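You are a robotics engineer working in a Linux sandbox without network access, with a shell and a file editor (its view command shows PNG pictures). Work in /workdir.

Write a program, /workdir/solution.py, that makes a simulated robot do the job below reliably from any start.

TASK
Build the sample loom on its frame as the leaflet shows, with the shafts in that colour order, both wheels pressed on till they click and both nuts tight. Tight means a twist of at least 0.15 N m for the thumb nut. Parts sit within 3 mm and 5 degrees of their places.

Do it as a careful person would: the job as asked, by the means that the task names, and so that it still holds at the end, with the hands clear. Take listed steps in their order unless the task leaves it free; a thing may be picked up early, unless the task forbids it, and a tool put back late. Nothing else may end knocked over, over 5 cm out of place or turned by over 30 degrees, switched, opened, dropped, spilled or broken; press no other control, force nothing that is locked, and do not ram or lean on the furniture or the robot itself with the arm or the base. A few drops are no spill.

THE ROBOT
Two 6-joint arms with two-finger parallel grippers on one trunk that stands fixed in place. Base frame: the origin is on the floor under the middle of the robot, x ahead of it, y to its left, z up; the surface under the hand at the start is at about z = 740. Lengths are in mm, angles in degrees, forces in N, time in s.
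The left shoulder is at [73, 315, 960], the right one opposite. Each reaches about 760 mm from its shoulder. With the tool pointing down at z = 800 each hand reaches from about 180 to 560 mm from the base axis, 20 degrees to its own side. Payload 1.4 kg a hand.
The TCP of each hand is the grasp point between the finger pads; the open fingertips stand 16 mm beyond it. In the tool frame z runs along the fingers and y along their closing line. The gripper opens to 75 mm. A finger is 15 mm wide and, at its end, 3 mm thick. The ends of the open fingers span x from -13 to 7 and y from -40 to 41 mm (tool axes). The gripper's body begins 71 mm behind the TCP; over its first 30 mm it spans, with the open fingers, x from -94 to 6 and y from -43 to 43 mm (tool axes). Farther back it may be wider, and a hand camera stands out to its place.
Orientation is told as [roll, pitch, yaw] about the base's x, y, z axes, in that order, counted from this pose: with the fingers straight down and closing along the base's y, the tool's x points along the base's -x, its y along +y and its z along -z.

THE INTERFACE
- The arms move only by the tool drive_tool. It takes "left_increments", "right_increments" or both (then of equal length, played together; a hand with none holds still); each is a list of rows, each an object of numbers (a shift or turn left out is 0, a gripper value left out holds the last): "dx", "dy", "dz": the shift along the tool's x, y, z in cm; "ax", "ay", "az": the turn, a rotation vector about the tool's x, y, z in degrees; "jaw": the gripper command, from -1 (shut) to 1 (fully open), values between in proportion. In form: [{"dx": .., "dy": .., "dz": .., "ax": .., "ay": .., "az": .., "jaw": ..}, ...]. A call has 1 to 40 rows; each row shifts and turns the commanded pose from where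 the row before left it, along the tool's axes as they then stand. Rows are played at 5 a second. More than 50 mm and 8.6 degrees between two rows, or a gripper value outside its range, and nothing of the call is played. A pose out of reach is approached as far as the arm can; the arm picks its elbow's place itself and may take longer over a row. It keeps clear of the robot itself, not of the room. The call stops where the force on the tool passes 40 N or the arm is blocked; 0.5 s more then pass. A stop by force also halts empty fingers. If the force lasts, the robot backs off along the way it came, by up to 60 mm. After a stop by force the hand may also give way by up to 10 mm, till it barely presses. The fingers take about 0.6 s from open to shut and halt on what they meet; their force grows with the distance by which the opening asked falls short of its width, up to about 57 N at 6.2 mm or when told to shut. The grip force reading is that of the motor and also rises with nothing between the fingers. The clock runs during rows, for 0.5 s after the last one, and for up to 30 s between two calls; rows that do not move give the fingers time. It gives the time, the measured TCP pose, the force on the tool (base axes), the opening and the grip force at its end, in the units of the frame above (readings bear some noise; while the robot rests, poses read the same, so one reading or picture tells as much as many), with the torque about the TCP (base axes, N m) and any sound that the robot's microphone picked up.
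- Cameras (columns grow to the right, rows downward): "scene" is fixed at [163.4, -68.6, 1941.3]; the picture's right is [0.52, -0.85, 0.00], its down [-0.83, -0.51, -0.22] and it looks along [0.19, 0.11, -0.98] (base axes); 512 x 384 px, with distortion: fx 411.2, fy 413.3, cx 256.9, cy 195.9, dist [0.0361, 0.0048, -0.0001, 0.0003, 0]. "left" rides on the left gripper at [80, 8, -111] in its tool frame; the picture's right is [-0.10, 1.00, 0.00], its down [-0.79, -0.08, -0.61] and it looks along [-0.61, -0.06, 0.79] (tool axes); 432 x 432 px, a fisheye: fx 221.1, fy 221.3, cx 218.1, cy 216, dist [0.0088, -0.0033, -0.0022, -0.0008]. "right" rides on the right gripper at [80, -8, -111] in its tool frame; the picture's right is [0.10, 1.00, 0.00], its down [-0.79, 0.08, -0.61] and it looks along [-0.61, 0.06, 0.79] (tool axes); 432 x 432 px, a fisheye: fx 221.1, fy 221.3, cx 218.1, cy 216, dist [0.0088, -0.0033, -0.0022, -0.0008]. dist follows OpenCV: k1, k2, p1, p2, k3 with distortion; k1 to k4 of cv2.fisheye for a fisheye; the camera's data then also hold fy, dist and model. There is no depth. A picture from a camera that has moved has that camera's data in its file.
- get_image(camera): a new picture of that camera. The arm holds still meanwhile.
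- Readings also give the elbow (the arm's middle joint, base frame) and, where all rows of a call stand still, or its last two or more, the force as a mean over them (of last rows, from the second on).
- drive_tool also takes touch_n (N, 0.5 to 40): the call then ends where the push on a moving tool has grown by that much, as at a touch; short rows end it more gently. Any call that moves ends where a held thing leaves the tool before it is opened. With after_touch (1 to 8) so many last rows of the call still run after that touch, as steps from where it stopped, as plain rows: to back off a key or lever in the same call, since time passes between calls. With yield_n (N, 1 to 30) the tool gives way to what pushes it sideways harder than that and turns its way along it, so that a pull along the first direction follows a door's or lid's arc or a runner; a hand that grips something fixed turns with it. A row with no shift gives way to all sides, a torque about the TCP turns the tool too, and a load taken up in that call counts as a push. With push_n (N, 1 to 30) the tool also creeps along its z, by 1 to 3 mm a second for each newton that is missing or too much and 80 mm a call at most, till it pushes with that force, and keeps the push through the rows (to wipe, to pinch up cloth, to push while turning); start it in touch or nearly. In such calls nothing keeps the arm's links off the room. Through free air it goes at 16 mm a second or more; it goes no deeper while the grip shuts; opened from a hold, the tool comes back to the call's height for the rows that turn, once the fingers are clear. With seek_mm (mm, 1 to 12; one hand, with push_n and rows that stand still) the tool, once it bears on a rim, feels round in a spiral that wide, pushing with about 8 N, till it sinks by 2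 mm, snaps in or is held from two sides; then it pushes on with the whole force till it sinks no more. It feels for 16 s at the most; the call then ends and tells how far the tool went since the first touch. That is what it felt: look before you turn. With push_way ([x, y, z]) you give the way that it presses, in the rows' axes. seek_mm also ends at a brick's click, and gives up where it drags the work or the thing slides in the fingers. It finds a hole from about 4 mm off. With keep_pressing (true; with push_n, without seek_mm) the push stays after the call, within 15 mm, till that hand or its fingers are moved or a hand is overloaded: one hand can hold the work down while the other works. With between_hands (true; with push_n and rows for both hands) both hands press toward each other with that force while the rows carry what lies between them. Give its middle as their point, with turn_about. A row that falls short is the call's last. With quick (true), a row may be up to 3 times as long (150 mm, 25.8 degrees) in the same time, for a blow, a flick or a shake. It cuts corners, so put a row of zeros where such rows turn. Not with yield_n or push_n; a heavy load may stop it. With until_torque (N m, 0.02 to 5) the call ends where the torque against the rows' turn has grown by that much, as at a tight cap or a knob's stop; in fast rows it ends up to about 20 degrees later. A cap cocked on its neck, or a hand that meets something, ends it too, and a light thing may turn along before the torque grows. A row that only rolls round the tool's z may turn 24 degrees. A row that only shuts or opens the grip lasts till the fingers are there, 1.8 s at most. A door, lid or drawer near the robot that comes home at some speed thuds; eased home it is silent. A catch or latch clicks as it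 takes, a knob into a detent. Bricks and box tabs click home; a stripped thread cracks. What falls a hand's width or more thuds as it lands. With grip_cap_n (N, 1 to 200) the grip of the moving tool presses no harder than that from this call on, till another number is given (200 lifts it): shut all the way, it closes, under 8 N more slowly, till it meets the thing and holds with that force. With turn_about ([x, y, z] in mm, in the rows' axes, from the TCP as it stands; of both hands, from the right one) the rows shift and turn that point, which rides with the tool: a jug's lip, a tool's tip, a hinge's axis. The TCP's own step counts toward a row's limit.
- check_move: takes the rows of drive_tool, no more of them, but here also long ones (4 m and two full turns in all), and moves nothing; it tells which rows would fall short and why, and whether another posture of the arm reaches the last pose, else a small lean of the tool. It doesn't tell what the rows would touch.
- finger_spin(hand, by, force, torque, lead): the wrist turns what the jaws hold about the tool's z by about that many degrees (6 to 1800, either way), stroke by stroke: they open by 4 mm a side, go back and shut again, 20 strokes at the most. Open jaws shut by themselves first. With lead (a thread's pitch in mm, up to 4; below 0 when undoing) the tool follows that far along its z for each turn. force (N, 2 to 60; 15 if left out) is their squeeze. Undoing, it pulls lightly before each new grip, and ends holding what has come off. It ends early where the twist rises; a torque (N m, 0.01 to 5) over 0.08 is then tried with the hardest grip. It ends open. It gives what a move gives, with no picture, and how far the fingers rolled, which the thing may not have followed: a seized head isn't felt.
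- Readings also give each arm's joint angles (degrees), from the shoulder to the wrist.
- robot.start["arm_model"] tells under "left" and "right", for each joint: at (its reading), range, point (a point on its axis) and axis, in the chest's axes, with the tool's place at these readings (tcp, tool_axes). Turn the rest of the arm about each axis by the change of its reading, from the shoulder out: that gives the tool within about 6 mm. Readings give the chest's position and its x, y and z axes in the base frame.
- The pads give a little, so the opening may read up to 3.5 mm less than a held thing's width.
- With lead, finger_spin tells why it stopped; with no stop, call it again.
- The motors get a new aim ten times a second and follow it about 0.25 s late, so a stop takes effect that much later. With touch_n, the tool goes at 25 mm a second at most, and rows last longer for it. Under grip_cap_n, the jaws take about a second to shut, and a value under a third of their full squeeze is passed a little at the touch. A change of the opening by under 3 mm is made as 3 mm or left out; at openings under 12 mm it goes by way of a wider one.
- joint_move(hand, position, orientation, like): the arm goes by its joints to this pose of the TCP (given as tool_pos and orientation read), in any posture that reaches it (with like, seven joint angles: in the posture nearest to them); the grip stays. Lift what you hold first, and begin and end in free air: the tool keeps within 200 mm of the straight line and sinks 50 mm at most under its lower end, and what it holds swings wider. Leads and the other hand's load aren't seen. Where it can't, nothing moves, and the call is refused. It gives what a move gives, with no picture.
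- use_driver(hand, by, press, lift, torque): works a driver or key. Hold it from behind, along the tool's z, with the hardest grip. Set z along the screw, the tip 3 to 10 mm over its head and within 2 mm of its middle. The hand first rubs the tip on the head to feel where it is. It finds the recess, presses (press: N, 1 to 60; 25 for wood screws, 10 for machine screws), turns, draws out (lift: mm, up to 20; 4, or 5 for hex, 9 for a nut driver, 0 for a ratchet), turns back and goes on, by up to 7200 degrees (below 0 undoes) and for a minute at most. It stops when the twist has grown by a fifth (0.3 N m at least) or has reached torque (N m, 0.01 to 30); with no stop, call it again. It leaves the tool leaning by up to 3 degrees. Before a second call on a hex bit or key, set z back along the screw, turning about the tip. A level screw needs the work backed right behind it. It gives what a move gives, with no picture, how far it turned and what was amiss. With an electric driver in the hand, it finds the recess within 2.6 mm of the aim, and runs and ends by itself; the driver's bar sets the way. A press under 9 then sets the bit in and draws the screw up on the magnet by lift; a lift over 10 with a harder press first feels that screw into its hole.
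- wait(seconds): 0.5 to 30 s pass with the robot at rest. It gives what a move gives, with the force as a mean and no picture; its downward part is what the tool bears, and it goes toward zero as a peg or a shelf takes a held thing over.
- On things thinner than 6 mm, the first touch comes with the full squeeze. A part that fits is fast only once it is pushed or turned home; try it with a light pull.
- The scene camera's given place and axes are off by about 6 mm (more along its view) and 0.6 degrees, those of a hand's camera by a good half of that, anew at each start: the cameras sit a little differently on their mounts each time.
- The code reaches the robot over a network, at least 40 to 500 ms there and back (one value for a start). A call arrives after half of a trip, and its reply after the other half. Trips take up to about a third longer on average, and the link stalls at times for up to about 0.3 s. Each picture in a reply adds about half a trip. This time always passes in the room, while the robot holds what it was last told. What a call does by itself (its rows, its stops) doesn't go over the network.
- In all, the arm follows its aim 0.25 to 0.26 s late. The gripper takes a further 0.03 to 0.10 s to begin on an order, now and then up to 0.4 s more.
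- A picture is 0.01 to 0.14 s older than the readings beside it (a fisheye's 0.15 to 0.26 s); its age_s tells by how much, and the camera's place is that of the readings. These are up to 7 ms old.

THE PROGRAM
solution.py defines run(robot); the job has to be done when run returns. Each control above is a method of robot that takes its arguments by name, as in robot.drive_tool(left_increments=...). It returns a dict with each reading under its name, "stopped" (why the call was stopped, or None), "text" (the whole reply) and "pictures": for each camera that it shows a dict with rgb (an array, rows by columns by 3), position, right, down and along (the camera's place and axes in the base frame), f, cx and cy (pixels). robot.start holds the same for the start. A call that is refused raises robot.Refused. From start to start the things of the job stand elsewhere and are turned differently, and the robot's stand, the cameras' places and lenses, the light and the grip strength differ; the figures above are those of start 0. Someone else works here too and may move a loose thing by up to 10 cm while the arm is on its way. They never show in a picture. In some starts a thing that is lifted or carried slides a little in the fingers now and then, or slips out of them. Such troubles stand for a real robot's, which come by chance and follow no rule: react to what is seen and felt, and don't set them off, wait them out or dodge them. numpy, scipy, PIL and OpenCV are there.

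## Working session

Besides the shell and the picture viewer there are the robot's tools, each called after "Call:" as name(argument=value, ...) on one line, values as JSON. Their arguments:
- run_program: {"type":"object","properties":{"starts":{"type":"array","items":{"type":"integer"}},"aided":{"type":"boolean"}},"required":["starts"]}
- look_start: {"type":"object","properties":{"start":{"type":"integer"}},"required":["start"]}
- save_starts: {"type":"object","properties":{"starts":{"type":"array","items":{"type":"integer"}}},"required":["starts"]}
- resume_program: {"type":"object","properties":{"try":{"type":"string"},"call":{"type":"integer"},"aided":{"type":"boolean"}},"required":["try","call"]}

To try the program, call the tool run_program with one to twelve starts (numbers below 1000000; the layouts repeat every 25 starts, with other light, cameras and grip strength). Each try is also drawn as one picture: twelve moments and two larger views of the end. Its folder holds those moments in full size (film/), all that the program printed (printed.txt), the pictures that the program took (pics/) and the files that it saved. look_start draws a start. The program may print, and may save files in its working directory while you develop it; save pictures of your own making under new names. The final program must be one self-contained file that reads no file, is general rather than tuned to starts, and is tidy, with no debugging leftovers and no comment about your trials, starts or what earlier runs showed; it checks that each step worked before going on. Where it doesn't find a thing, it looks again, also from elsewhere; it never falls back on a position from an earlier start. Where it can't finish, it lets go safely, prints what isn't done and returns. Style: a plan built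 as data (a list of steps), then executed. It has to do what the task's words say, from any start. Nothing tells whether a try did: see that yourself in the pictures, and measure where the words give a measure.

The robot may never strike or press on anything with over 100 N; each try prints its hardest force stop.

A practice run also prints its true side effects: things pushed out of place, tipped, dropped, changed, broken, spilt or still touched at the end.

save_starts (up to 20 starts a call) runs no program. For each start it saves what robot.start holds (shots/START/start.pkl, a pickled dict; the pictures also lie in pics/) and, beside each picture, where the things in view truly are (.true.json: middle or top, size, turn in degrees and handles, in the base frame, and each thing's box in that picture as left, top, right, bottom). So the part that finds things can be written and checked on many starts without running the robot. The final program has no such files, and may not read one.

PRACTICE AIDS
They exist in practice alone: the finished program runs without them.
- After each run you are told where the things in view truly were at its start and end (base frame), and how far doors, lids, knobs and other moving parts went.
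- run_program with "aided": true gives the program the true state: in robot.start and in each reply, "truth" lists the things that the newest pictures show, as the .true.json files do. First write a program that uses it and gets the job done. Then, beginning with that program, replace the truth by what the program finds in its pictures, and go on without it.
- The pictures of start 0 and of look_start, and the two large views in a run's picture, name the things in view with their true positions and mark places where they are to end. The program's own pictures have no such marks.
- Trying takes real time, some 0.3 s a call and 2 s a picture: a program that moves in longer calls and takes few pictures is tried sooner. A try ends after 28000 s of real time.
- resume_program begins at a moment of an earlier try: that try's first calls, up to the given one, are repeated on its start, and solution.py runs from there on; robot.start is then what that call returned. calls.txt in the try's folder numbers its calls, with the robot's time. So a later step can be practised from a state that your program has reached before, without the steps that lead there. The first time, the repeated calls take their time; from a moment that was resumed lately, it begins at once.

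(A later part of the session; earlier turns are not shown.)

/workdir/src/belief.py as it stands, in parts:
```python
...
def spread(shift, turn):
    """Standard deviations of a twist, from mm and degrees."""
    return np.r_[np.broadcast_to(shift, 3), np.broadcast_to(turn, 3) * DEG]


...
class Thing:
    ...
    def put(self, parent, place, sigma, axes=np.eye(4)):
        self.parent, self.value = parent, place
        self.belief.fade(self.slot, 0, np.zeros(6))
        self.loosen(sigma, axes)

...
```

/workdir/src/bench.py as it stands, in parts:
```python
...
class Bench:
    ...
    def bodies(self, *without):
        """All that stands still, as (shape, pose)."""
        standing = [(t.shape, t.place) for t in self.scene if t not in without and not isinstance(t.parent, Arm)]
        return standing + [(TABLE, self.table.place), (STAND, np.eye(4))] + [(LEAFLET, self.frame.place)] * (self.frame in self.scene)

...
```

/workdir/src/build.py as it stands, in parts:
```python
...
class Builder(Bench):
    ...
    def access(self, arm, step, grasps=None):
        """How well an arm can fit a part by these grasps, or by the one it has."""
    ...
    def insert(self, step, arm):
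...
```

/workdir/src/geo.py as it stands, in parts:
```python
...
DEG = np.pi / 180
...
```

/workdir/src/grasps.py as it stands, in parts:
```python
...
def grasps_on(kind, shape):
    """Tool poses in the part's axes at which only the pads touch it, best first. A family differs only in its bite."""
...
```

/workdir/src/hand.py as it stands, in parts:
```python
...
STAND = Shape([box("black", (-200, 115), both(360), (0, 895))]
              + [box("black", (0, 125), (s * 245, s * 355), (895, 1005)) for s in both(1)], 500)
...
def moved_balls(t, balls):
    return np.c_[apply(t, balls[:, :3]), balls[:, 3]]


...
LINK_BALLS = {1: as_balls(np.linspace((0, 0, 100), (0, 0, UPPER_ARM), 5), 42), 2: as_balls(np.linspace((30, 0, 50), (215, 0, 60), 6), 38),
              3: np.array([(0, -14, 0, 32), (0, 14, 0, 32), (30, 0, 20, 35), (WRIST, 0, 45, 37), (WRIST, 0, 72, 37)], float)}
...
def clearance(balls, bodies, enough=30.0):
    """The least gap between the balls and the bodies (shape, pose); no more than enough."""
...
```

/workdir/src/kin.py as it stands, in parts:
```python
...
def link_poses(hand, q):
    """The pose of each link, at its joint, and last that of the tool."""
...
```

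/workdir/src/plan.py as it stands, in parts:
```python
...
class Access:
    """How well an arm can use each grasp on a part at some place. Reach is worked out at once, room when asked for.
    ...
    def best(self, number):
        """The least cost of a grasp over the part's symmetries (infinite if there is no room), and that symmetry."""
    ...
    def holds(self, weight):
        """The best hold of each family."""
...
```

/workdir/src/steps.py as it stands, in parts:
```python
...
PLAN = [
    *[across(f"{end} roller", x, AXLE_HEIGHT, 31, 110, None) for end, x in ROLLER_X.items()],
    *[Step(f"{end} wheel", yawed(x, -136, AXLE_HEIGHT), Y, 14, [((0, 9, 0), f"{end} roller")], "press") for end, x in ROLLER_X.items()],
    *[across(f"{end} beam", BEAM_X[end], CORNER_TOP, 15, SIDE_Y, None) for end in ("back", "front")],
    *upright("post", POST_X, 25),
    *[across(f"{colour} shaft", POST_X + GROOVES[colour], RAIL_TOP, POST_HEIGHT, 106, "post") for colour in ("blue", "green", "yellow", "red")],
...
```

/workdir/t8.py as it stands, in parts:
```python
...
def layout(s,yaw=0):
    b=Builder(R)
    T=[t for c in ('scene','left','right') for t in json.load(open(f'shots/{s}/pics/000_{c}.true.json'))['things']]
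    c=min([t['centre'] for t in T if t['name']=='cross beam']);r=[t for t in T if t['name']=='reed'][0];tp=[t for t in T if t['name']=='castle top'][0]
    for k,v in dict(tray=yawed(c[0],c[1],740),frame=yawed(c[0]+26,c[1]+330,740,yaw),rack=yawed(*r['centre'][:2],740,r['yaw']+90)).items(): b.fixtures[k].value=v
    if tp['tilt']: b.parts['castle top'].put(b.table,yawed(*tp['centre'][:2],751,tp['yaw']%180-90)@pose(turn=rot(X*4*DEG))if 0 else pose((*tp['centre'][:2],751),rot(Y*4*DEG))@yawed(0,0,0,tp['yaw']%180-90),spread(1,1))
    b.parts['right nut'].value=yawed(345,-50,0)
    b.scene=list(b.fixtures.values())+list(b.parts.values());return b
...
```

```bash
cd /workdir; cat src/kit.py src/shapes.py src/belief.py
```

```text
from shapes import *

# ---------------------------------------------------------------- the kit (x to the back of the loom, y to its left)
RAIL_TOP, CORNER_TOP, AXLE_HEIGHT, SIDE_Y = 75.2, 100.3, 58.0, 113.0
ROLLER_X, BEAM_X = {"front": -112.0, "back": 108.0}, {"front": -149.0, "back": 149.0}
POST_X, ARM_X = 18.0, -70.0
POST_HEIGHT, ARM_HEIGHT, TENON = 145.0, 95.0, 24.0
GROOVES = {"red": -27.0, "yellow": -9.0, "green": 9.0, "blue": 27.0}
KNOBS = {"red": 66.0, "yellow": 22.0, "green": -22.0, "blue": -66.0}


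def gaps_left(span, cuts):
    """The pieces of a span that remain between the cuts."""
    return np.reshape(sorted([*span, *np.ravel(cuts)]), (-1, 2))


def frame_solids():
    mortises = [ARM_X + np.array(both(7.5)), POST_X + np.array(both(25.5))]
    slots = [x + np.array(both(6.5)) for x in ROLLER_X.values()]
    solids = [box("wood", x, both(101), (4, 25)) for x in ((-89.8, -30.2), (40.5, 100))]
    for s in both(1):
        y, z = (s * 101, s * 125), (52, RAIL_TOP)
        solids += [box("wood", both(160), y, (4, 52))] + [box("wood", x, y, z) for x in gaps_left(both(160), mortises + slots)]
        for x in mortises:
            solids += [box("wood", x, s * wall, z) for wall in gaps_left((101, 125), (108.5, 117.5))]
            solids += [box("hole", x, (s * 108.5, s * 117.5), (52, RAIL_TOP - 0.1))]
        for e in both(1):
            solids += [box("wood", (e * 138, e * 160), y, (RAIL_TOP, CORNER_TOP)),
                       rod("peg", 2, (e * BEAM_X["back"], s * SIDE_Y), 3.8, (CORNER_TOP, CORNER_TOP + 14))]
    return solids


def tray_floor(x, y):
    return ([box("tray", x, y, (0, 8))] + [box("tray", rim, y, (8, 12)) for rim in ((x[0], x[0] + 6), (x[1] - 6, x[1]))]
            + [box("tray", x, rim, (8, 12)) for rim in ((y[0], y[0] + 6), (y[1] - 6, y[1]))])


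def tray_solids():
    cradles = gaps_left((-135.5, -35.5), (-122, -108, -62, -48))
    return (tray_floor((-146.3, 238.3), both(150)) + [box("tray", x, (s * 105, s * 121), (8, 30)) for x in cradles for s in both(1)]
            + [box("tray", (131, 226), (s * 87, s * 99), (8, 18)) for s in both(1)])


def rack_solids():
    combs = [box("tray", (-17, 185), (s * 80, s * 100), (8, 38)) for s in both(1)]
    return tray_floor((-27, 303), (-167.3, 123.4)) + combs + [box("tray", (213, 279), (-95, 106), (8, 35.3))]


def grooved(material, half, height, grooves, tenon):
    ribs = gaps_left(both(half), [x + np.array(both(4.5)) for x in grooves])
    return ([box(material, both(half), (-4, 12), (0, height)), box(material, both(tenon), both(4), (-TENON, 0))]
            + [box(material, x, (-12, -4), (0, height)) for x in ribs])


def sash(material, height):
    return ([box(material, both(4), both(108), z) for z in ((0, 13), (height - 13, height))]
            + [box(material, both(4), (s * 96, s * 108), (13, height - 13)) for s in both(1)]
            + [box("wires", both(0.3), both(96), (13, height - 13))])


def holes(y, radius, height):
    return [rod("hole", 2, (0, at), radius, (-0.1, height + 0.1)) for at in both(y)]


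def kit_shapes():
    solids = {
        "frame": frame_solids(), "tray": tray_solids(), "rack": rack_solids(),
        "roller": [rod("cloth", 1, (0, 0), 15.3, both(87)), rod("wood", 1, (0, 0), 13.7, both(100.3)),
                   rod("steel", 1, (0, 0), 5.7, (-126.5, 127)), rod("steel", 1, (0, 0), 4.6, (-140, -126.5))],
        "wheel": [rod("black", 1, (0, 0), 23.6, both(9)), rod("hole", 1, (0, 0), 4.8, both(9.1))],
        "beam": [box("wood", both(11), both(125), (0, 18))] + holes(SIDE_Y, 4.4, 18),
        "post": grooved("wood", 44, POST_HEIGHT, GROOVES.values(), 25) + [rod("steel", 2, (0, 0), 2.8, (POST_HEIGHT, 168.5))],
        "top": [box("wood", (s * 38, s * 51), both(128), (0, 12)) for s in both(1)]
        + [box("wood", both(38), (s * 89, s * 128), (0, 12)) for s in both(1)] + holes(SIDE_Y, 3.8, 12),
        "nut": [rod("brass", 2, (0, 0), 14, (0, 16)), rod("hole", 2, (0, 0), 3.6, (-0.1, 16.1))],
        "arm": grooved("dark", 13, ARM_HEIGHT, [0], 7) + [rod("peg", 2, (0, 4), 3.3, (ARM_HEIGHT, 107.5))],
        "reed": sash("black", 93),
        "cap": [box("dark", both(12), both(128), (0, 18)), box("dark", both(6.8), both(38), (18, 34))] + holes(117, 4.1, 18)}
    for colour, y in KNOBS.items():
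        solids[colour] = sash(colour, 100) + [box(colour, both(4), (y - 8, y + 8), (100, 164)),
                                              box(colour, both(6.3), (y - 12, y + 12), (164, 188))]
    return {kind: Shape(parts) for kind, parts in solids.items()}


# How the kit is packed: each part's kind, its holder and its pose there.
PACKING = {
    "front roller": ("roller", "tray", yawed(-115, 0, 27)), "back roller": ("roller", "tray", yawed(-55, 0, 27)),
    "front beam": ("beam", "tray", yawed(0, 0, 8)), "back beam": ("beam", "tray", yawed(52, 0, 8)),
    "beater cap": ("cap", "tray", yawed(105, 0, 8)), "castle top": ("top", "tray", yawed(178, 0, 18)),
    "reed": ("reed", "rack", yawed(0, 0, 12)),
    **{colour + " shaft": (colour, "rack", yawed(42 * (i + 1), 0, 12)) for i, colour in enumerate(GROOVES)},
    "left post": ("post", "rack", yawed(246, 88, 36)), "right post": ("post", "rack", yawed(246, -77, 36, 180)),
    "left beater arm": ("arm", "rack", yawed(246, 33, 36)), "right beater arm": ("arm", "rack", yawed(246, -22, 36, 180)),
    "front wheel": ("wheel", "rack", yawed(21, -140, 32)), "back wheel": ("wheel", "rack", yawed(101, -140, 32)),
    "left nut": ("nut", "rack", yawed(183, -140, 8)), "right nut": ("nut", "rack", yawed(282, -137, 8))}
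from geo import *

# ---------------------------------------------------------------- solids made of boxes and cylinders
# How each material looks when it faces up: log brightness, red over green, and yellow over blue.
LOOKS = {
    "table": (4.44, -0.05, 0.17), "wood": (5.05, 0.19, 0.32), "tray": (4.74, 0.17, 0.28), "peg": (5.22, 0.1, 0.21),
    "dark": (4.45, 0.27, 0.29), "cloth": (5.4, 0.05, 0.09), "steel": (5.04, 0.06, 0.12), "black": (4.25, 0.09, 0.12),
    "brass": (4.8, 0.25, 0.72), "hole": (4.07, 0.34, 0.52), "red": (4.7, 0.72, 0.39), "yellow": (5.1, 0.2, 0.65),
    "green": (4.68, -0.34, 0.18), "blue": (4.58, -0.18, -0.22), "wires": (4.85, 0.1, 0.19)}
MATERIALS = list(LOOKS)


def box(material, x, y, z):
    return MATERIALS.index(material), -1, np.sort(np.array([x, y, z], float), 1).T


def rod(material, axis, centre, radius, span):
    """A cylinder along an axis; centre gives the two other coordinates."""
    limits = [(c - radius, c + radius) for c in centre]
    limits.insert(axis, span)
    return MATERIALS.index(material), axis, np.sort(np.array(limits, float), 1).T


def both(half):
    return -half, half


class Shape:
    def __init__(self, solids, spacing=5.0):
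        self.material = np.array([s[0] for s in solids])
        self.axis = np.array([s[1] for s in solids])
        self.lo = np.array([s[2][0] for s in solids])
        self.hi = np.array([s[2][1] for s in solids])
        self.spacing = spacing
        self.edges = self._fixed_edges()
        self.bounds = np.array([self.lo.min(0), self.hi.max(0)])
        skin = self.points(self.outline(np.array([900.0, 1, 1])))
        self.skin = skin[np.unique(np.round(skin / 7), axis=0, return_index=True)[1]]

    def _along(self, length):
        n = max(1, int(round(length / self.spacing)), 2 if length > 5 else 1)
        return (np.arange(n) + 0.5) / n

    def _material_at(self, points):
        u = (points[:, None] - self.lo) / (self.hi - self.lo) * 2 - 1
        inside = (np.abs(u) < 1).all(2)
        across = np.arange(3) != self.axis[:, None]
        inside &= (self.axis < 0) | ((u * u * across).sum(2) < 1)
        return np.where(inside.any(1), self.material[inside.argmax(1)], -1)

    def _fixed_edges(self):
        """Samples (solid, place within its box, tangent) of the edges that show on the surface."""
        rows = []
        for k, (axis, size) in enumerate(zip(self.axis, self.hi - self.lo)):
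            for a in range(3) if axis < 0 else [axis]:
                ea, eb, ec = np.roll(np.eye(3), -a, 0)
                if axis < 0:
                    rows += [np.r_[k, s * ea + i * eb + j * ec, ea, eb]
                             for s in self._along(size[a]) for i in (0, 1) for j in (0, 1) if size[a] > 2.5]
                    continue
                n = max(10, int(np.pi * (size @ eb) / self.spacing * 1.3))
                for angle in np.arange(n) * 2 * np.pi / n:
                    out = np.cos(angle) * eb + np.sin(angle) * ec
                    rows += [np.r_[k, end * ea + (eb + ec + out) / 2, np.cross(ea, out), out] for end in (0, 1)]
        rows = np.array(rows)
        points = self.points(rows)
        u, v = rows[:, 7:10] * 0.08, np.cross(rows[:, 4:7], rows[:, 7:10]) * 0.08
        a, b, c, d = (self._material_at(points + i * u + j * v) for i, j in ((1, 1), (1, -1), (-1, -1), (-1, 1)))
        keep = ~((a == b) & (c == d) | (a == d) & (b == c)) & (np.min([a, b, c, d], 0) < 0)
        _, first = np.unique(np.round(points[keep] / 0.7), axis=0, return_index=True)
        return rows[keep][np.sort(first), :7]

    def points(self, rows):
        k = rows[:, 0].astype(int)
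        return self.lo[k] + rows[:, 1:4] * (self.hi[k] - self.lo[k])

    def outline(self, eye):
        """Edge samples as seen from a point: the fixed ones and the cylinders' flanks."""
        rows = [self.edges]
        for k in np.flatnonzero((self.axis >= 0) & (self.material != MATERIALS.index("hole"))):
            size, ea = self.hi[k] - self.lo[k], np.eye(3)[self.axis[k]]
            to_eye = (eye - (self.lo[k] + self.hi[k]) / 2) * (1 - ea)
            ratio = size[self.axis[k] - 1] / 2 / (np.linalg.norm(to_eye) + 1e-9)
            if ratio < 0.9:
                s = self._along(size @ ea)[:, None]
                for side in both(np.sqrt(1 - ratio ** 2)):
                    out = ratio * unit(to_eye) + side * np.cross(ea, unit(to_eye))
                    rows.append(np.c_[np.full(len(s), k), s * ea + (1 - ea + out) / 2, np.tile(ea, (len(s), 1))])
        return np.vstack(rows)

    def distance(self, points):
        """From each point to the surface (below 0 inside)."""
        d = np.abs(points[:, None] - (self.lo + self.hi) / 2) - (self.hi - self.lo) / 2
        for k in np.flatnonzero(self.axis >= 0):
            across, radius = np.arange(3) != self.axis[k], (self.hi[k] - self.lo[k])[self.axis[k] - 1] / 2
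            d[:, k, across] = np.c_[np.linalg.norm(d[:, k, across] + radius, axis=1) - radius, np.full(len(d), -1e3)]
        return (np.linalg.norm(np.maximum(d, 0), axis=2) + np.minimum(d.max(2), 0)).min(1)

    def cast(self, eye, rays):
        """The rays that hit, and for each its distance, material and surface normal."""
        recip = 1 / np.where(np.abs(rays) < 1e-9, 1e-9, rays)
        a, b = (self.lo.min(0) - eye) * recip, (self.hi.max(0) - eye) * recip
        some = np.flatnonzero(np.maximum(np.minimum(a, b).max(1), 0) < np.maximum(a, b).min(1))
        rays, recip = rays[some], recip[some].T[:, :, None].astype(np.float32)
        a = (self.lo - eye).T[:, None].astype(np.float32) * recip
        b = (self.hi - eye).T[:, None].astype(np.float32) * recip
        enter, leave = np.minimum(a, b), np.maximum(a, b)
        for k in np.flatnonzero(self.axis >= 0):
            across = np.arange(3) != self.axis[k]
            d, o = rays[:, across], (eye - (self.lo[k] + self.hi[k]) / 2)[across]
            dd, od = (d * d).sum(1) + 1e-12, d @ o
            square = od * od - dd * (o @ o - ((self.hi[k] - self.lo[k])[across][0] / 2) ** 2)
            half = np.where(square > 0, np.sqrt(np.abs(square)), -1.0)
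            enter[across, :, k], leave[across, :, k] = (-od - half) / dd, (-od + half) / dd
        near = enter.max(0)
        near[(near > leave.min(0)) | (near < 0)] = np.inf
        k = near.argmin(1)
        hit = np.flatnonzero(np.isfinite(near[np.arange(len(k)), k]))
        k, rays = k[hit], rays[hit]
        distance, face = near[hit, k], enter[:, hit, k].argmax(0)
        normal = -np.eye(3)[face] * np.sign(rays)
        radial = (eye + rays * distance[:, None] - (self.lo[k] + self.hi[k]) / 2) * (np.arange(3) != self.axis[k, None])
        flank = (self.axis[k] >= 0) & (face != self.axis[k])
        return some[hit], distance, self.material[k], np.where(flank[:, None], unit(radial), normal)
from kin import *
from vis import *
from kit import *

# ---------------------------------------------------------------- where things are, and how well that is known
def spread(shift, turn):
    """Standard deviations of a twist, from mm and degrees."""
    return np.r_[np.broadcast_to(shift, 3), np.broadcast_to(turn, 3) * DEG]


def adjoint(t):
    out = np.kron(np.eye(2), t[:3, :3])
    out[:3, 3:] = np.cross(t[:3, 3], t[:3, :3].T).T
    return out


class Belief:
    """One Gaussian over the errors of both arms and the poses of all things."""

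    def __init__(self):
        self.cov = np.zeros((0, 0))
        self.members = []

    def enrol(self, member, sigma):
        start = len(self.cov)
        self.cov = np.pad(self.cov, (0, len(sigma)))
        slot = slice(start, len(self.cov))
        self.cov[slot, slot] = np.diag(sigma ** 2)
        self.members.append(member)
        return slot

    def correct(self, step):
        for member in self.members:
            member.correct(step[member.slot])

    def learn(self, gain, information):
        cov = self.cov - gain @ (np.eye(len(information)) - np.linalg.inv(information)) @ gain.T
        self.cov = (cov + cov.T) / 2

    def save(self):
        return self.cov.copy(), [member.value.copy() for member in self.members]

    def restore(self, saved):
        self.cov = saved[0].copy()
        for member, value in zip(self.members, saved[1]):
            member.value = value.copy()

    def fade(self, slot, kept, sigma):
        self.cov[slot] *= kept
        self.cov[:, slot] *= kept
        self.cov[slot, slot] += np.diag(sigma ** 2)


class Thing:
    """A rigid thing whose pose (value) is counted from a parent: a fixture, an arm, or None for the room."""

    def __init__(self, belief, kind, shape, parent, place, sigma):
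        self.belief, self.kind, self.shape, self.parent, self.value = belief, kind, shape, parent, place
        self.slot = belief.enrol(self, sigma)

    @property
    def place(self):
        return self.value if self.parent is None else self.parent.place @ self.value

    def correct(self, step):
        self.value = nudged(self.value, step)

    def sensitivity(self):
        """The thing's twist, in its own axes, for each error in the belief."""
        out = np.zeros((6, len(self.belief.cov))) if self.parent is None else adjoint(inv(self.value)) @ self.parent.sensitivity()
        out[:, self.slot] += np.eye(6)
        return out

    def relative_to(self, other):
        local = inv(other.place) @ self.place
        return local, self.sensitivity() - adjoint(inv(local)) @ other.sensitivity()

    def put(self, parent, place, sigma, axes=np.eye(4)):
        self.parent, self.value = parent, place
        self.belief.fade(self.slot, 0, np.zeros(6))
        self.loosen(sigma, axes)

    def loosen(self, sigma, axes=np.eye(4)):
        """Add doubt; sigma holds for the given axes on the thing."""
        root = adjoint(axes) * sigma
        self.belief.cov[self.slot, self.slot] += root @ root.T


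class ArmModel:
    """An arm's true tool pose: the read joint angles plus fixed offsets, sag under load, backlash and a drifting slack."""
    USUAL = np.array([[0] * 6, [0, 0.05, 0.045, 0.26, 0.42, 0], [-0.1, 0, 0, 0, -0.07, 0], [0] * 6]) * DEG
    DOUBT = np.array([[0.6, 0.8, 0.8, 1.2, 2.0, 5.0], [0.01, 0.025, 0.04, 0.12, 0.25, 0.1],
                      [0.05, 0.01, 0.01, 0.03, 0.05, 0.04], [0.07, 0.06, 0.07, 0.14, 0.15, 0.15]]) * DEG
    MASSES = np.array([(0, 0, 0, 0), (1.3, 0, 0, 132), (0.95, 130, 0, 55), (0.45, 60, 0, 30), (0.35, 20, 0, 0), (0.75, 75, 0, -10)])

    def __init__(self, belief, hand):
        self.belief, self.hand, self.value = belief, hand, self.USUAL.ravel()
        self.slot = belief.enrol(self, self.DOUBT.ravel())
        self.q, self.play_state, self.opening, self.cached = np.zeros(6), np.zeros(6), 75.0, (None, None)
        s = SIDE[hand]
        axes = np.array([[0.0975 * s, 0.9953, 0], [-0.787, 0.077 * s, -0.6122], [-0.6093, 0.0597 * s, 0.7907]])
        mount = pose((80.3, -7.85 * s, -110.2), Rotation.from_matrix(axes.T).as_matrix())
        self.camera = Thing(belief, "camera", None, self, mount, spread((2.5, 2.5, 5.5), 0.4))

    def correct(self, step):
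        self.value = self.value + step

    def take_reading(self, reply):
        """Joint angles, sharpened by the tool pose that is read with them."""
        hand, q = self.hand, np.delete(reply[self.hand + "_joint angles"], 2) * DEG
        turn = Rotation.from_euler("xyz", reply[hand + "_orientation"], degrees=True).as_matrix() @ POINTING_DOWN
        tool, weight = forward(hand, q), 1 / spread(0.1, 0.04)
        error = np.r_[reply[hand + "_tool_pos"] - tool[:3, 3], rotvec(turn @ tool[:3, :3].T)]
        system = np.vstack([jacobian(hand, q) * weight[:, None], np.eye(6) / (0.04 * DEG)])
        q = q + np.linalg.lstsq(system, np.r_[error * weight, np.zeros(6)], rcond=None)[0]
        self.slacken(np.exp(-np.linalg.norm(q - self.q) / (25 * DEG)))
        self.play_state = np.clip(self.play_state + (q - self.q) / (0.11 * DEG), -1, 1)
        self.q, self.opening = q, reply[hand + "_gripper_width"]

    def slacken(self, kept):
        self.value = self.value * np.repeat([1, 1, 1, kept], 6)
        self.belief.fade(slice(self.slot.stop - 6, self.slot.stop), kept, self.DOUBT[3] * np.sqrt(1 - kept ** 2))

    def doubt(self, times):
        self.belief.fade(slice(self.slot.stop - 6, self.slot.stop), 1.0, self.DOUBT[3] * times)

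    def burden(self, q):
        """The torque (N m) of the arm's own weight on each joint."""
        links, s = np.array(link_poses(self.hand, q)[:6]), SIDE[self.hand]
        axes = np.einsum("nij,nj->ni", links[:, :3, :3], [Z * s, Y, Y, Y, -Z * s, X * s])
        levers = (np.einsum("nij,nj->ni", links[:, :3, :3], self.MASSES[:, 1:]) + links[:, :3, 3]) - links[:, None, :3, 3]
        moments = (np.triu(np.tile(self.MASSES[:, 0], (6, 1)))[..., None] * levers).sum(1) * 9.81e-3
        return moments[:, 0] * axes[:, 1] - moments[:, 1] * axes[:, 0]

    def error_terms(self, q):
        return np.c_[np.eye(6), np.diag(self.burden(q)), np.diag(self.play_state), np.eye(6)]

    @property
    def joints(self):
        """The true joint angles."""
        key = self.q.tobytes(), self.value.tobytes()
        if self.cached[0] != key:
            self.cached = key, self.q + self.error_terms(self.q) @ self.value
        return self.cached[1]

    @property
    def place(self):
        return forward(self.hand, self.joints)

    def sensitivity(self):
        out = np.zeros((6, len(self.belief.cov)))
        out[:, self.slot] = np.kron(np.eye(2), self.place[:3, :3].T) @ jacobian(self.hand, self.joints) @ self.error_terms(self.q)
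        return out

    def solve(self, tool):
        return inverse(self.hand, tool, self.value[:6])

    def reading_at(self, joints):
        return joints - self.error_terms(joints) @ self.value
```

```bash
cd /workdir; cat src/vis.py src/track.py src/search.py devrun.py t8.py lg.sh rep.py
```

```text
from shapes import *

# ---------------------------------------------------------------- pictures and edge matching
TABLE_Z = 740.0
LOOK, SHADING = np.array(list(LOOKS.values())), np.array([0.5, -0.08, -0.12])
TO_LIGHT_AND_HUE = np.array([[0.35, 0.45, 0.2], [1, -1, 0], [0.35, 0.35, -0.7]])
FUZZY = [MATERIALS.index(m) for m in ("steel", "brass", "wires")]


class Picture:
    """A hand camera's fisheye picture. Points and rays are in the camera's axes."""

    def __init__(self, data, hidden=None):
        self.rgb, self.fits = np.asarray(data["rgb"]), []
        self.focal = np.array([data["f"], data["fy"]])
        self.centre = np.array([data["cx"], data["cy"]])
        self.angles = np.linspace(0, 1.6, 801)
        self.radii = self.angles * (1 + sum(k * self.angles ** (2 * i + 2) for i, k in enumerate(data["dist"])))
        self.smooth = cv2.GaussianBlur(self.rgb.astype(np.float32), (0, 0), 0.6)
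        self.coarse = (np.log(cv2.GaussianBlur(self.smooth, (0, 0), 0.9) + 12) @ TO_LIGHT_AND_HUE.T).astype(np.float32)
        rows, cols = self.rgb.shape[:2]
        free = np.hypot(*np.meshgrid(np.arange(cols) - data["cx"], np.arange(rows) - data["cy"])) < 0.545 * cols
        free[[0, -1]] = free[:, [0, -1]] = False
        if hidden is not None:
            free &= ~hidden(self)
        self.room = cv2.distanceTransform(free.astype(np.uint8), cv2.DIST_L2, 3)

    def project(self, points):
        across = np.hypot(points[..., 0], points[..., 1]) + 1e-9
        radius = np.interp(np.arctan2(across, points[..., 2]), self.angles, self.radii)
        return points[..., :2] * (radius / across)[..., None] * self.focal + self.centre

    def rays(self, pixels):
        flat = (pixels - self.centre) / self.focal
        angle = np.interp(np.linalg.norm(flat, axis=-1), self.radii, self.angles)[..., None]
        return np.concatenate([unit(flat) * np.sin(angle), np.cos(angle)], -1)

    @staticmethod
    def sample(image, pixels):
        pixels = pixels.astype(np.float32)
        return cv2.remap(image, pixels[..., 0], pixels[..., 1], cv2.INTER_LINEAR)

    def clearance(self, pixels):
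        """How far pixels lie from the rim of the picture and from the hand itself."""
        col, row = np.clip(np.round(pixels).astype(int), 0, np.array(self.room.shape[::-1]) - 1).T
        return self.room[row, col].T


def cast(bodies, camera, rays):
    """What the rays meet: distance, body number (-1 for the table), material and normal."""
    rays = rays @ camera[:3, :3].T
    distance = np.minimum((camera[2, 3] - TABLE_Z + 15) / np.maximum(-rays[:, 2], 1e-6), 5000)
    who, material, normal = np.full(len(rays), -1), np.zeros(len(rays), int), np.tile(Z, (len(rays), 1))
    for number, (shape, place) in enumerate(bodies):
        hit, d, m, n = shape.cast(apply(inv(place), camera[:3, 3]), rays @ place[:3, :3])
        nearer = d < distance[hit]
        hit = hit[nearer]
        distance[hit], who[hit], material[hit], normal[hit] = d[nearer], number, m[nearer], n[nearer] @ place[:3, :3].T
    return distance, who, material, normal


def visible_edges(picture, camera, bodies, wanted, gap=2.5, clip=True):
    """Edge samples of the wanted bodies that should show cleanly, with the colour step expected across each."""
    found = []
    for number in wanted:
        shape, place = bodies[number]
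        local = inv(camera) @ place
        rows = shape.outline(inv(local)[:3, 3])
        points = apply(local, shape.points(rows))
        pixels = picture.project(points)
        tangent = picture.project(points + 0.5 * rows[:, 4:7] @ local[:3, :3].T) - pixels
        keep = ((picture.clearance(pixels) > 3) | (not clip)) & (points[:, 2] > 20) & (np.linalg.norm(tangent, axis=1) > 0.08)
        cells = np.c_[pixels[keep] // gap, np.round(unit(tangent[keep])), np.linalg.norm(points[keep], axis=1) // 6]
        keep = np.flatnonzero(keep)[np.unique(cells, axis=0, return_index=True)[1]]
        found.append((np.full(len(keep), number), rows[keep], shape.points(rows[keep]), pixels[keep],
                      unit(tangent[keep])[:, ::-1] * (1, -1), np.linalg.norm(points[keep], axis=1)))
    names = "body", "row", "point", "pixel", "normal", "range"
    edges = {name: np.concatenate([f[i] for f in found]) for i, name in enumerate(names)}

    def beside(px):
        spots = edges["pixel"] + np.array(both(px))[:, None, None] * edges["normal"]
        return [a.reshape(2, len(edges["body"]), *a.shape[1:]) for a in cast(bodies, camera, picture.rays(spots).reshape(-1, 3))]

    distance, who = beside(0.05)[:2]
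    keep = ((who == edges["body"]) & (np.abs(distance - edges["range"]) < 2.5)).any(0) & (distance.min(0) > edges["range"] - 3)
    edges = {name: values[keep] for name, values in edges.items()}
    (distance, who, material, normal), (_, who_far, material_far, normal_far) = beside(0.5), beside(2.2)
    clean = ((who == who_far) & (material == material_far) & ((normal * normal_far).sum(2) > 0.6)).all(0)
    look = LOOK[material] + SHADING * (normal_far[..., 2:] - 1)
    edges.update(step=look[1] - look[0], look=look.swapaxes(0, 1), who=who.T, material=material.T)
    edges["vague"] = np.isin(material, FUZZY).any(0) | (distance.max(0) > 900)
    distinct = (material[0] != material[1]) | ((normal[0] * normal[1]).sum(1) < 0.5) | (np.abs(distance[0] - distance[1]) > 8)
    keep = clean & distinct
    return {name: values[keep] for name, values in edges.items()}


def unshaded(difference):
    """A difference in look, less the change of hue that comes with more or less light."""
    return difference + difference[..., :1] * (0, 0.13, 0.18)


def edge_candidates(picture, edges, reach, count=4):
    """Colour steps across each edge sample: their offsets (px) and how well each suits the expected step."""
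    offsets = np.arange(-reach - 2, reach + 2.1, 0.5)
    normal = edges["normal"][:, None]
    line = edges["pixel"][:, None] + offsets[:, None] * normal
    colour = sum(picture.sample(picture.smooth, line + s * normal[..., ::-1] * (1, -1)) for s in (-1.2, 0, 1.2)) / 3
    slope = np.linalg.norm(colour[:, 2:] - colour[:, :-2], axis=2)[:, 2:-2]
    look = np.log(colour + 12) @ TO_LIGHT_AND_HUE.T
    step = look[:, 8:] - look[:, :-8]
    before, here, after = slope[:, :-2], slope[:, 1:-1], slope[:, 2:]
    expected = edges["step"][:, None]
    spread = np.array([0.35, 0.07, 0.08]) + np.array([0.15, 0.2, 0.2]) * np.abs(expected) + 0.15 * edges["vague"][:, None, None]
    misfit = ((unshaded(step - expected) / spread) ** 2).sum(2)
    strength = (step * step * (1, 3, 3)).sum(2)
    suits = strength / (strength + 0.15 ** 2) * (1 + misfit / 6) ** -3
    suits *= (here > before) & (here >= after) & (here > 2.0) & (picture.clearance(line[:, 4:-4]) > 2)
    exact = offsets[4:-4] + 0.25 * (before - after) / np.minimum(before - 2 * here + after, -1e-6)
    best = np.argsort(-suits, 1)[:, :count]
    return np.take_along_axis(exact, best, 1), np.take_along_axis(suits, best, 1)


def edge_rows(picture, local, edges, pick):
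    """How far (px) edge samples move across themselves with a nudge of their body."""
    points, normal = edges["point"][pick], edges["normal"][pick]
    seen = apply(local, points)
    pixels = picture.project(seen)
    gradient = np.stack([((picture.project(seen + 0.1 * axis) - pixels) * normal).sum(1) * 10 for axis in local[:3, :3].T], 1)
    return np.c_[gradient, np.cross(points, gradient)]
from belief import *
import collections

# ---------------------------------------------------------------- correcting the belief from a picture
EDGE_SIGMA, NO_MATCH, SAMPLES_PER_FACT = 0.45, 0.03, 5.0
PICTURE_NOISE = spread(0.12, 0.05)


def soft_match(offsets, suits, now, sigma):
    """The pull (px) of nearby colour steps on each edge sample, and how far it is to be trusted."""
    error = offsets - now[:, None]
    weight = suits * np.exp(-0.5 * (error / sigma[:, None]) ** 2)
    total = weight.sum(1)
    return (weight * error).sum(1) / (total + 1e-9), total / (total + NO_MATCH)


def match_score(offsets, suits, now, sigma):
    return np.log1p((suits * np.exp(-0.5 * ((offsets - now[:, None]) / sigma) ** 2)).sum(1) / (3 * NO_MATCH)).sum()


def settle(rows, base, offsets, suits, z, width):
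    """Anneal the unit Gaussian z so that the edges, shifted by base + rows z, lie on colour steps."""
    for k in range(int(np.log(max(width.max(), 1) / EDGE_SIGMA) / 0.35) + 3):
        sigma = np.hypot(EDGE_SIGMA, width * 0.7 ** k)
        pull, trust = soft_match(offsets, suits, base + rows @ z, sigma)
        weight = trust / sigma ** 2 / SAMPLES_PER_FACT
        information = np.eye(len(z)) + rows.T @ (rows * weight[:, None])
        z = z + np.linalg.solve(information, 1.3 * rows.T @ (weight * pull) - z)
    score = match_score(offsets, suits, base + rows @ z, 0.7) / SAMPLES_PER_FACT - z @ z / 2
    return score, z, information, trust


def promising(rows, base, offsets, suits, reach, rng, count=3):
    """Likely values of z, bred from random draws that are scored against the colour steps."""
    some = rng.permutation(len(rows))[:350]
    grid = np.arange(-reach - 4, reach + 4.1, 0.5)
    draws = rng.normal(size=(2500, rows.shape[1]))
    for sigma, scatter in ((2.5, 0.35), (1.8, 0.2), (1.3, 0.1), (1.0, 0)):
        bumps = suits[some, :, None] * np.exp(-0.5 * ((grid - offsets[some, :, None]) / sigma) ** 2)
        table = np.log1p(bumps.sum(1) / (3 * NO_MATCH))
        cells = np.clip((base[some] + draws @ rows[some].T - grid[0]) * 2 + 0.5, 0, len(grid) - 1).astype(int)
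        score = table[np.arange(len(some)), cells].sum(1) * len(rows) / len(some) / SAMPLES_PER_FACT - (draws ** 2).sum(1) / 4
        best = draws[np.argsort(-score)[:40]]
        draws = np.vstack([best, np.repeat(best, 25, 0) + scatter * rng.normal(size=(1000, rows.shape[1]))])
    picked = [best[0]]
    for z in best:
        if len(picked) < count and min(np.abs(rows @ (z - other)).mean() for other in picked) > 1.0:
            picked.append(z)
    return picked


def edge_biases(picture, edges):
    """Shifts (px) that many edges may share: the outlines of a material look swollen, or light bleeds into dark."""
    own = edges["who"] == edges["body"][:, None]
    outward = (own[:, 0] * 1.0 - own[:, 1]) * np.hypot(0.15, 0.22 * picture.focal[0] / edges["range"])
    material = np.where(own[:, 0], *edges["material"].T)
    return np.c_[outward[:, None] * (material[:, None] == np.unique(material)), 0.15 * np.tanh(3 * edges["step"][:, 0])]


def linearised(belief, picture, camera, scene, wanted):
    """The wanted things' edges, their shifts (px) for each error in the belief and for a unit Gaussian z, and the errors for z."""
    edges = visible_edges(picture, camera.place, [(t.shape, t.place) for t in scene], [scene.index(t) for t in wanted])
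    gradient, links = np.zeros((len(edges["body"]), 6 * len(wanted))), []
    for i, thing in enumerate(wanted):
        local, link = thing.relative_to(camera)
        pick = edges["body"] == scene.index(thing)
        gradient[pick, 6 * i:6 * i + 6] = edge_rows(picture, local, edges, pick)
        links.append(link)
    links = np.vstack(links)
    root = np.linalg.cholesky(links @ belief.cov @ links.T + np.diag(np.tile(PICTURE_NOISE, len(wanted)) ** 2))
    biases = edge_biases(picture, edges)
    gain = np.pad(np.linalg.solve(root, links @ belief.cov).T, ((0, 0), (0, biases.shape[1])))
    return edges, gradient @ links, np.c_[gradient @ root, biases], gain


def boldness(edges):
    """How surely each edge sample should show."""
    strength = (edges["step"] ** 2 * (1, 3, 3)).sum(1)
    return np.maximum(strength / (strength + 0.35 ** 2), 0.15)


Fit = collections.namedtuple("Fit", "seen share each")


def track(belief, picture, camera, scene, wanted, need=0.4):
    """Fit the wanted things to a picture; the belief is kept as it was if less than need of their edges are found."""
    saved, done, rng = belief.save(), np.zeros(len(belief.cov)), np.random.default_rng(0)
    for attempt in range(4):
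        edges, shifts, rows, gain = linearised(belief, picture, camera, scene, wanted)
        if len(rows) < 8:
            belief.restore(saved)
            return Fit(0, 0.0, {})
        base = -shifts @ done
        if attempt == 0:
            width = np.linalg.norm(rows, axis=1)
            reach = int(np.clip(3 * np.percentile(width, 85), 4, 26))
            offsets, suits = edge_candidates(picture, edges, reach, 3 + reach // 6)
            starts = [(np.zeros(rows.shape[1]), np.minimum(width, 4))]
            if reach > 4:
                starts += [(z, np.minimum(width, 1.5)) for z in promising(rows, base, offsets, suits, reach, rng)]
        else:
            offsets, suits = edge_candidates(picture, edges, 5, 3)
            z = np.linalg.solve(np.eye(rows.shape[1]) + 4 * rows.T @ rows, -4 * rows.T @ base)
            starts = [(z, np.full(len(rows), min(1.2, 0.4 * moved)))]
        _, z, information, trust = max((settle(rows, base, offsets, suits, *start) for start in starts), key=lambda fit: fit[0])
        belief.correct(gain @ z - done)
        done, moved = gain @ z, np.percentile(np.abs(base + rows @ z), 90)
        if moved < 1.5:
            break
    found = np.clip(NO_MATCH * trust / (1 - trust) / 0.2, 0, 1)
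    seen, hits = (np.bincount(edges["body"], boldness(edges) * weight, len(scene)) for weight in (1, found))
    fit = Fit(seen.sum(), hits.sum() / seen.sum(), {thing: Fit(n, k / n, {}) for thing, n, k in zip(scene, seen, hits) if n > 0})
    if fit.share < need:
        belief.restore(saved)
    else:
        belief.learn(gain, information)
    picture.fits.append((edges, found, base + rows @ z))
    return fit
from hand import *
import itertools

# ---------------------------------------------------------------- looking for a thing over a wide area
def outline_scores(picture, camera, edges, points, shifts):
    """How well the picture shows these edge samples (at points in the room) when moved by each shift."""
    pixels = picture.project(apply(inv(camera), points + shifts[:, None]))
    sides = np.stack([picture.sample(picture.coarse, pixels + s * edges["normal"]) for s in both(2.2)], 2)
    step = sides[:, :, 1] - sides[:, :, 0]
    strength = (step * step * (1, 3, 3)).sum(2)
    own = edges["who"] >= 0
    misfit = ((((sides - edges["look"]) / (0.7, 0.16, 0.2)) ** 2).sum(3) * own).sum(2) / own.sum(1)
    in_view = picture.clearance(pixels) > 2
    return (in_view * strength / (strength + 0.25 ** 2) / (1 + (misfit / 4) ** 2)).sum(1) / np.maximum(in_view.sum(1), 0.7 * len(points))


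def likely_places(picture, camera, root, group, stances, region):
    """Places for root, with its group, best first, from stances (poses over the origin) shifted within the region (table axes)."""
    found, rng, cell = [], np.random.default_rng(0), 90.0
    kept = root.parent, root.value
    fine = np.stack(np.meshgrid(*[np.arange(-cell / 2, cell / 2, 5.0)] * 2, [0]), -1).reshape(-1, 3)
    for x in np.arange(region[0][0], region[0][1], cell) + cell / 2:
        for y in np.arange(region[1][0], region[1][1], cell) + cell / 2:
            for stance in stances:
                root.parent, root.value = None, shifted(stance, (x, y, 0))
                bodies = [(t.shape, t.place) for t in group]
                edges = visible_edges(picture, camera, bodies, range(len(group)), 4.0, clip=False)
                some = rng.permutation(len(edges["body"]))[:110]
                if len(some) >= 8:
                    edges = {name: values[some] for name, values in edges.items()}
                    points = np.array([apply(bodies[b][1], p) for b, p in zip(edges["body"], edges["point"])])
                    scores = outline_scores(picture, camera, edges, points, fine)
                    found += [(scores[i], shifted(root.value, fine[i])) for i in np.argsort(-scores)[:6]]
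    root.parent, root.value = kept
    corners = []
    for score, place in sorted(found, key=lambda f: -f[0]):
        if all(np.abs(apply(place, root.shape.bounds) - other).max() > 12 for other in corners):
            corners.append(apply(place, root.shape.bounds))
            yield place


def search(belief, picture, camera, scene, table, root, group, stances, region, sigma, need):
    """Put root on the table where the picture shows it best, give or take sigma. Tells whether that is good enough."""
    before, parent, best = belief.save(), root.parent, (0, None)
    others = [(thing.shape, thing.place) for thing in scene if thing not in group and thing.kind not in ("tray", "rack")]
    places = likely_places(picture, inv(table.value) @ camera.place, root, group, stances, region)
    for place in itertools.islice((p for p in places if clearance(as_balls(apply(table.value @ p, root.shape.skin), -4), others) > 0), 6):
        root.put(table, place, sigma, pose(turn=place[:3, :3].T))
        fit = track(belief, picture, camera, scene, group, need)
        share = fit.share * fit.seen / (fit.seen + 3)
        if share > best[0]:
            best = share, belief.save()
        belief.restore(before)
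    picture.share = best[0]
    if best[0] < need:
        root.parent = parent
        return False
    belief.restore(best[1])
    return True
import pickle,os,time,traceback
np.set_printoptions(precision=1,suppress=True,linewidth=200)
class Counted:
    def __init__(self,robot): self.robot=robot;self.n=0;self.start=robot.start;self.Refused=robot.Refused;self.t=0;self.T={}
    def __getattr__(self,k):
        f=getattr(self.robot,k)
        def g(**a):
            self.n+=1;t0=time.time();r=f(**a);T=self.T.setdefault(k,[0,0,0]);T[0]+=1;T[1]+=time.time()-t0;T[2]+=r.get('time_s',self.t)-self.t;self.t=r.get('time_s',self.t)
            for line in r['text'].split('\n'):
                if any(w in line.lower() for w in ('sound','heard','click','thud','crack','short')): log('   >>',k,line[:200])
            if r.get('stopped'): log('   >> stopped',k,r['stopped'])
            return r
        return g
LOGF=open('log.txt','a',buffering=1) if os.path.basename(os.getcwd())!='workdir' else open('/tmp/log.txt','w')
def log(*a): print(*[np.array2string(x,separator=' ').replace('\n','') if isinstance(x,np.ndarray) else (f'{x:.2f}' if isinstance(x,float) else x) for x in a],file=LOGF)
def state_of(b):
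    M=b.belief.members;ix=lambda t:None if t is None else M.index(t)
    return dict(belief=b.belief.save(),parents=[ix(getattr(m,'parent',None)) for m in M],scene=[ix(t) for t in b.scene],
      arms={h:dict({k:getattr(a,k) for k in ('q','play_state','opening','known_command','trim','lens','reply')},load=ix(a.load),grasp=a.grasp and tuple(a.grasp)) for h,a in b.arms.items()})
def restore(b,s):
    M=b.belief.members;b.belief.restore(s['belief']);b.scene=[M[i] for i in s['scene']]
    for m,p in zip(M,s['parents']):
        if hasattr(m,'parent'): m.parent=None if p is None else M[p]
    for h,a in b.arms.items():
        d=dict(s['arms'][h]);d['load']=None if d['load'] is None else M[d['load']];d['grasp']=d['grasp'] and Grasp(*(d['grasp']+(20,))[:5]);d.setdefault('known_command',d.pop('command',None));a.__dict__.update(d)
def overlay(p,s=2):
    im=cv2.resize(np.ascontiguousarray(p.rgb[:,:,::-1]),None,fx=s,fy=s,interpolation=cv2.INTER_CUBIC)
    m=cv2.resize((p.room>0).astype(np.uint8),None,fx=s,fy=s,interpolation=cv2.INTER_NEAREST)
    cv2.drawContours(im,cv2.findContours(m,cv2.RETR_LIST,cv2.CHAIN_APPROX_NONE)[0],-1,(255,255,0),1)
    for k,(e,w,d) in enumerate(p.fits[:1]+p.fits[1:][-1:]):
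        for q,ww in zip(e['pixel']+e['normal']*d[:,None],w):
            x,y=np.round((q+0.5)*s-0.5).astype(int);im[y:y+1+k,x:x+1+k]=((0,255,0) if k else (255,255,0)) if ww>0.4 else (255,0,255)
    return np.ascontiguousarray(im[:int(320*s)][::-1,::-1])
class Dev(Builder):
    def __init__(self,robot):
        self.R=Counted(robot);super().__init__(self.R);self.t0=time.time();os.makedirs('o',exist_ok=True)
    def snap(self,*arms):
        P=super().snap(*arms)
        pickle.dump((state_of(self),[a.hand for a in arms]),open(f'o/{self.R.n:04d}.pkl','wb'))
        return P
    def note(self,tag,*w):
        head=f'{self.R.n:4d} {self.R.t:5.0f}s {tag}'
        if tag in('look','found','survey'):
            cv2.imwrite(f'o/{self.R.n:04d}.jpg',np.hstack([overlay(p) for p in w[1]]),[cv2.IMWRITE_JPEG_QUALITY,88])
            if tag=='look': log(head,w[0].kind,len(w[1]),'share',float(w[2][0]),'seen',int(w[2][2]),'WIDE'*w[2][3])
            elif tag=='found': log(head,w[0].kind,float(w[1][0].share),w[0].place[:3,3],rotvec(w[0].place[:3,:3])/DEG)
            else: log(head,int(w[0].seen),float(w[0].share))
        elif tag=='chain': log(head,*[f'{h.arm.hand} c={h.cost:.1f} p={h.grasp.tool[:3,3].round()} z={h.grasp.tool[:3,2].round(1)} y={h.grasp.tool[:3,1].round(1)} |' for h in w[0]])
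        else: log(head,*w)
    def checkpoint(self,name):
        pickle.dump(state_of(self),open(f'cp_{self.R.n}.pkl','wb'));log(f'=== {name} call {self.R.n} t {self.R.t:.0f} real {time.time()-self.t0:.0f} cpu {time.process_time():.0f}',*[f'{k[:3]} {v[0]}/{v[1]:.0f}/{v[2]:.0f}' for k,v in self.R.T.items()])
    def resume(self,run,call):
        restore(self,pickle.load(open(f'/workdir/runs/{run}/cp_{call}.pkl','rb')));self.R.n=call
STEP={s.part:s for s in PLAN}
def closeups(b,arm,point,toward,n,spreadv=0.6,near=45,seed=0,roomy=14):
    """camera poses close to a point"""
    rng=np.random.default_rng(seed);bodies=b.bodies();other=balls_of(arm.other);found=[]
    for _ in range(9000):
        t=unit(np.array(toward)+spreadv*rng.normal(size=3));sight=rot(X*rng.uniform(15,42)*DEG)@rot(Y*rng.uniform(-25,25)*DEG)@Z
        turn=Rotation.align_vectors([t,rng.normal(size=3)],[sight,X],[1e6,1])[0].as_matrix();d=rng.uniform(near,near+90)
        tool=pose(point-t*d,turn)@inv(arm.camera.value);q,m=arm.solve(tool)
        if m>5:
            B=balls_of(arm,q)
            if clearance(B,bodies)>roomy and gap_between(B,other)>25:
                dist=cast([(x.shape,x.place) for x in b.scene if x.parent is not arm],pose(point-t*d),t[None])[0][0]
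                if dist>d-16: found.append((d,t,tool))
        if len(found)>150: break
    out=[]
    while found and len(out)<n:
        k=min(range(len(found)),key=lambda i:found[i][0]+(40*np.arccos(min(1,found[i][1]@unit(np.array(toward)))) if not out else 120*max(0,0.9-min(np.linalg.norm(found[i][1]-o[1]) for o in out))))
        out.append(found.pop(k))
    return out
def inspect(b,hand,name,point,toward,n,**k):
    arm=b.arms[hand]
    for d,t,tool in closeups(b,arm,point,toward,n,**k):
        try: b.move(arm,tool)
        except Trouble as e: log(e);continue
        p,=b.snap(arm);f=b.orient(arm,p);b.note('survey',f,[p]);log('   ',name,float(d),t)
import sys; sys.path.insert(0,'src')
from build import *
import json,time
np.set_printoptions(precision=1,suppress=True)
import pickle
class R: Refused=KeyError;start=pickle.load(open('shots/3/start.pkl','rb'))
def layout(s,yaw=0):
    b=Builder(R)
    T=[t for c in ('scene','left','right') for t in json.load(open(f'shots/{s}/pics/000_{c}.true.json'))['things']]
    c=min([t['centre'] for t in T if t['name']=='cross beam']);r=[t for t in T if t['name']=='reed'][0];tp=[t for t in T if t['name']=='castle top'][0]
    for k,v in dict(tray=yawed(c[0],c[1],740),frame=yawed(c[0]+26,c[1]+330,740,yaw),rack=yawed(*r['centre'][:2],740,r['yaw']+90)).items(): b.fixtures[k].value=v
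    if tp['tilt']: b.parts['castle top'].put(b.table,yawed(*tp['centre'][:2],751,tp['yaw']%180-90)@pose(turn=rot(X*4*DEG))if 0 else pose((*tp['centre'][:2],751),rot(Y*4*DEG))@yawed(0,0,0,tp['yaw']%180-90),spread(1,1))
    b.parts['right nut'].value=yawed(345,-50,0)
    b.scene=list(b.fixtures.values())+list(b.parts.values());return b
if __name__=='__main__':
  for s,yaw in eval(sys.argv[1]):
    b=layout(s,yaw);print('start',s,b.frame.place[:2,3])
    for st in PLAN:
        t=time.time()
        if len(sys.argv)<3 or any(w in st.part for w in sys.argv[2:]):
          try: print('  ',st.part,*[f'{h.arm.hand[0]} c={h.cost:.1f} p={h.grasp.tool[:3,3].round()} z={h.grasp.tool[:3,2].round(1)} |' for h in b.chain(st)],round(time.time()-t))
          except Trouble as e: print('  ',st.part,e,round(time.time()-t))
        b.parts[st.part].put(b.frame,st.seat,spread(1,1))
# compact logs: lg.sh run [from call]
for d in runs/$1*; do echo "## $d"; grep -v -e '^ *~*^*$' -e '^ *[~^]\+[~^ ]*$' -e '^    [a-z]' -e ' survey [0-9]' $d/log.txt | awk -v c=${2:-0} '!($1 ~ /^[0-9]+$/) || $1>=c' | sed -e 's/  */ /g' -e 's/\[ /[/g' -e 's/File "solution.py", line//' | cut -c1-${3:-170}; done
def rep(f,*pairs):
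    p=f if '.' in f else f'src/{f}.py';s=open(p).read()
    for a,b in zip(pairs[::2],pairs[1::2]):
        assert s.count(a)==1,(f,a,s.count(a))
        s=s.replace(a,b)
    open(p,'w').write(s)
def between(f,a,b,new):
    p=f if '.' in f else f'src/{f}.py';s=open(p).read();i=s.index(a);j=s.index(b,i) if b else len(s);open(p,'w').write(s[:i]+new+s[j:])
```

```bash
cd /workdir; cat > /tmp/a.py <<'E'
import sys; sys.path.insert(0,'/workdir')
from t8 import *
b=layout(0,0)
for q2 in range(-40,100,15):
    q=np.array([0,q2,90,0,90,0])*DEG
    print(q2,[round(clearance(moved_balls(link_poses('right',q)[1],LINK_BALLS[1][k:k+1]),[(STAND,np.eye(4))],99)) for k in range(5)])
st=PLAN[2]
for s in PLAN[:2]: b.parts[s.part].put(b.frame,s.seat,spread(1,1))
part=b.parts[st.part];G=grasps_on(part.kind,part.shape)
a=b.access(b.arms['right'],st,G)
print(np.isfinite(a.bound).sum(),len(G))
print([a.best(n)[0] for n in np.argsort(a.bound)[:10]])
a.effort=None;a.known={}
print([a.best(n)[0] for n in np.argsort(a.bound)[:10]])
for arm in b.arms.values():
    p=Access(arm,part.kind,part.place,G,picking_stops,b.bodies(part));print(arm.hand,np.isfinite(p.bound).sum(),len(p.holds(1)))
E
python3 /tmp/a.py
```

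```text
-40 [-10, 22, 59, 99, 99]
-25 [4, 41, 78, 99, 99]
-10 [11, 52, 92, 99, 99]
5 [13, 53, 94, 99, 99]
20 [7, 46, 85, 99, 99]
35 [-3, 37, 78, 99, 99]
50 [-5, 36, 77, 99, 99]
65 [4, 42, 82, 99, 99]
80 [11, 52, 92, 99, 99]
95 [13, 53, 94, 99, 99]
429 576
[inf, inf, inf, inf, inf, inf, inf, inf, inf, inf]
[inf, inf, inf, inf, inf, inf, inf, inf, inf, inf]
left 428 3
right 267 0
```

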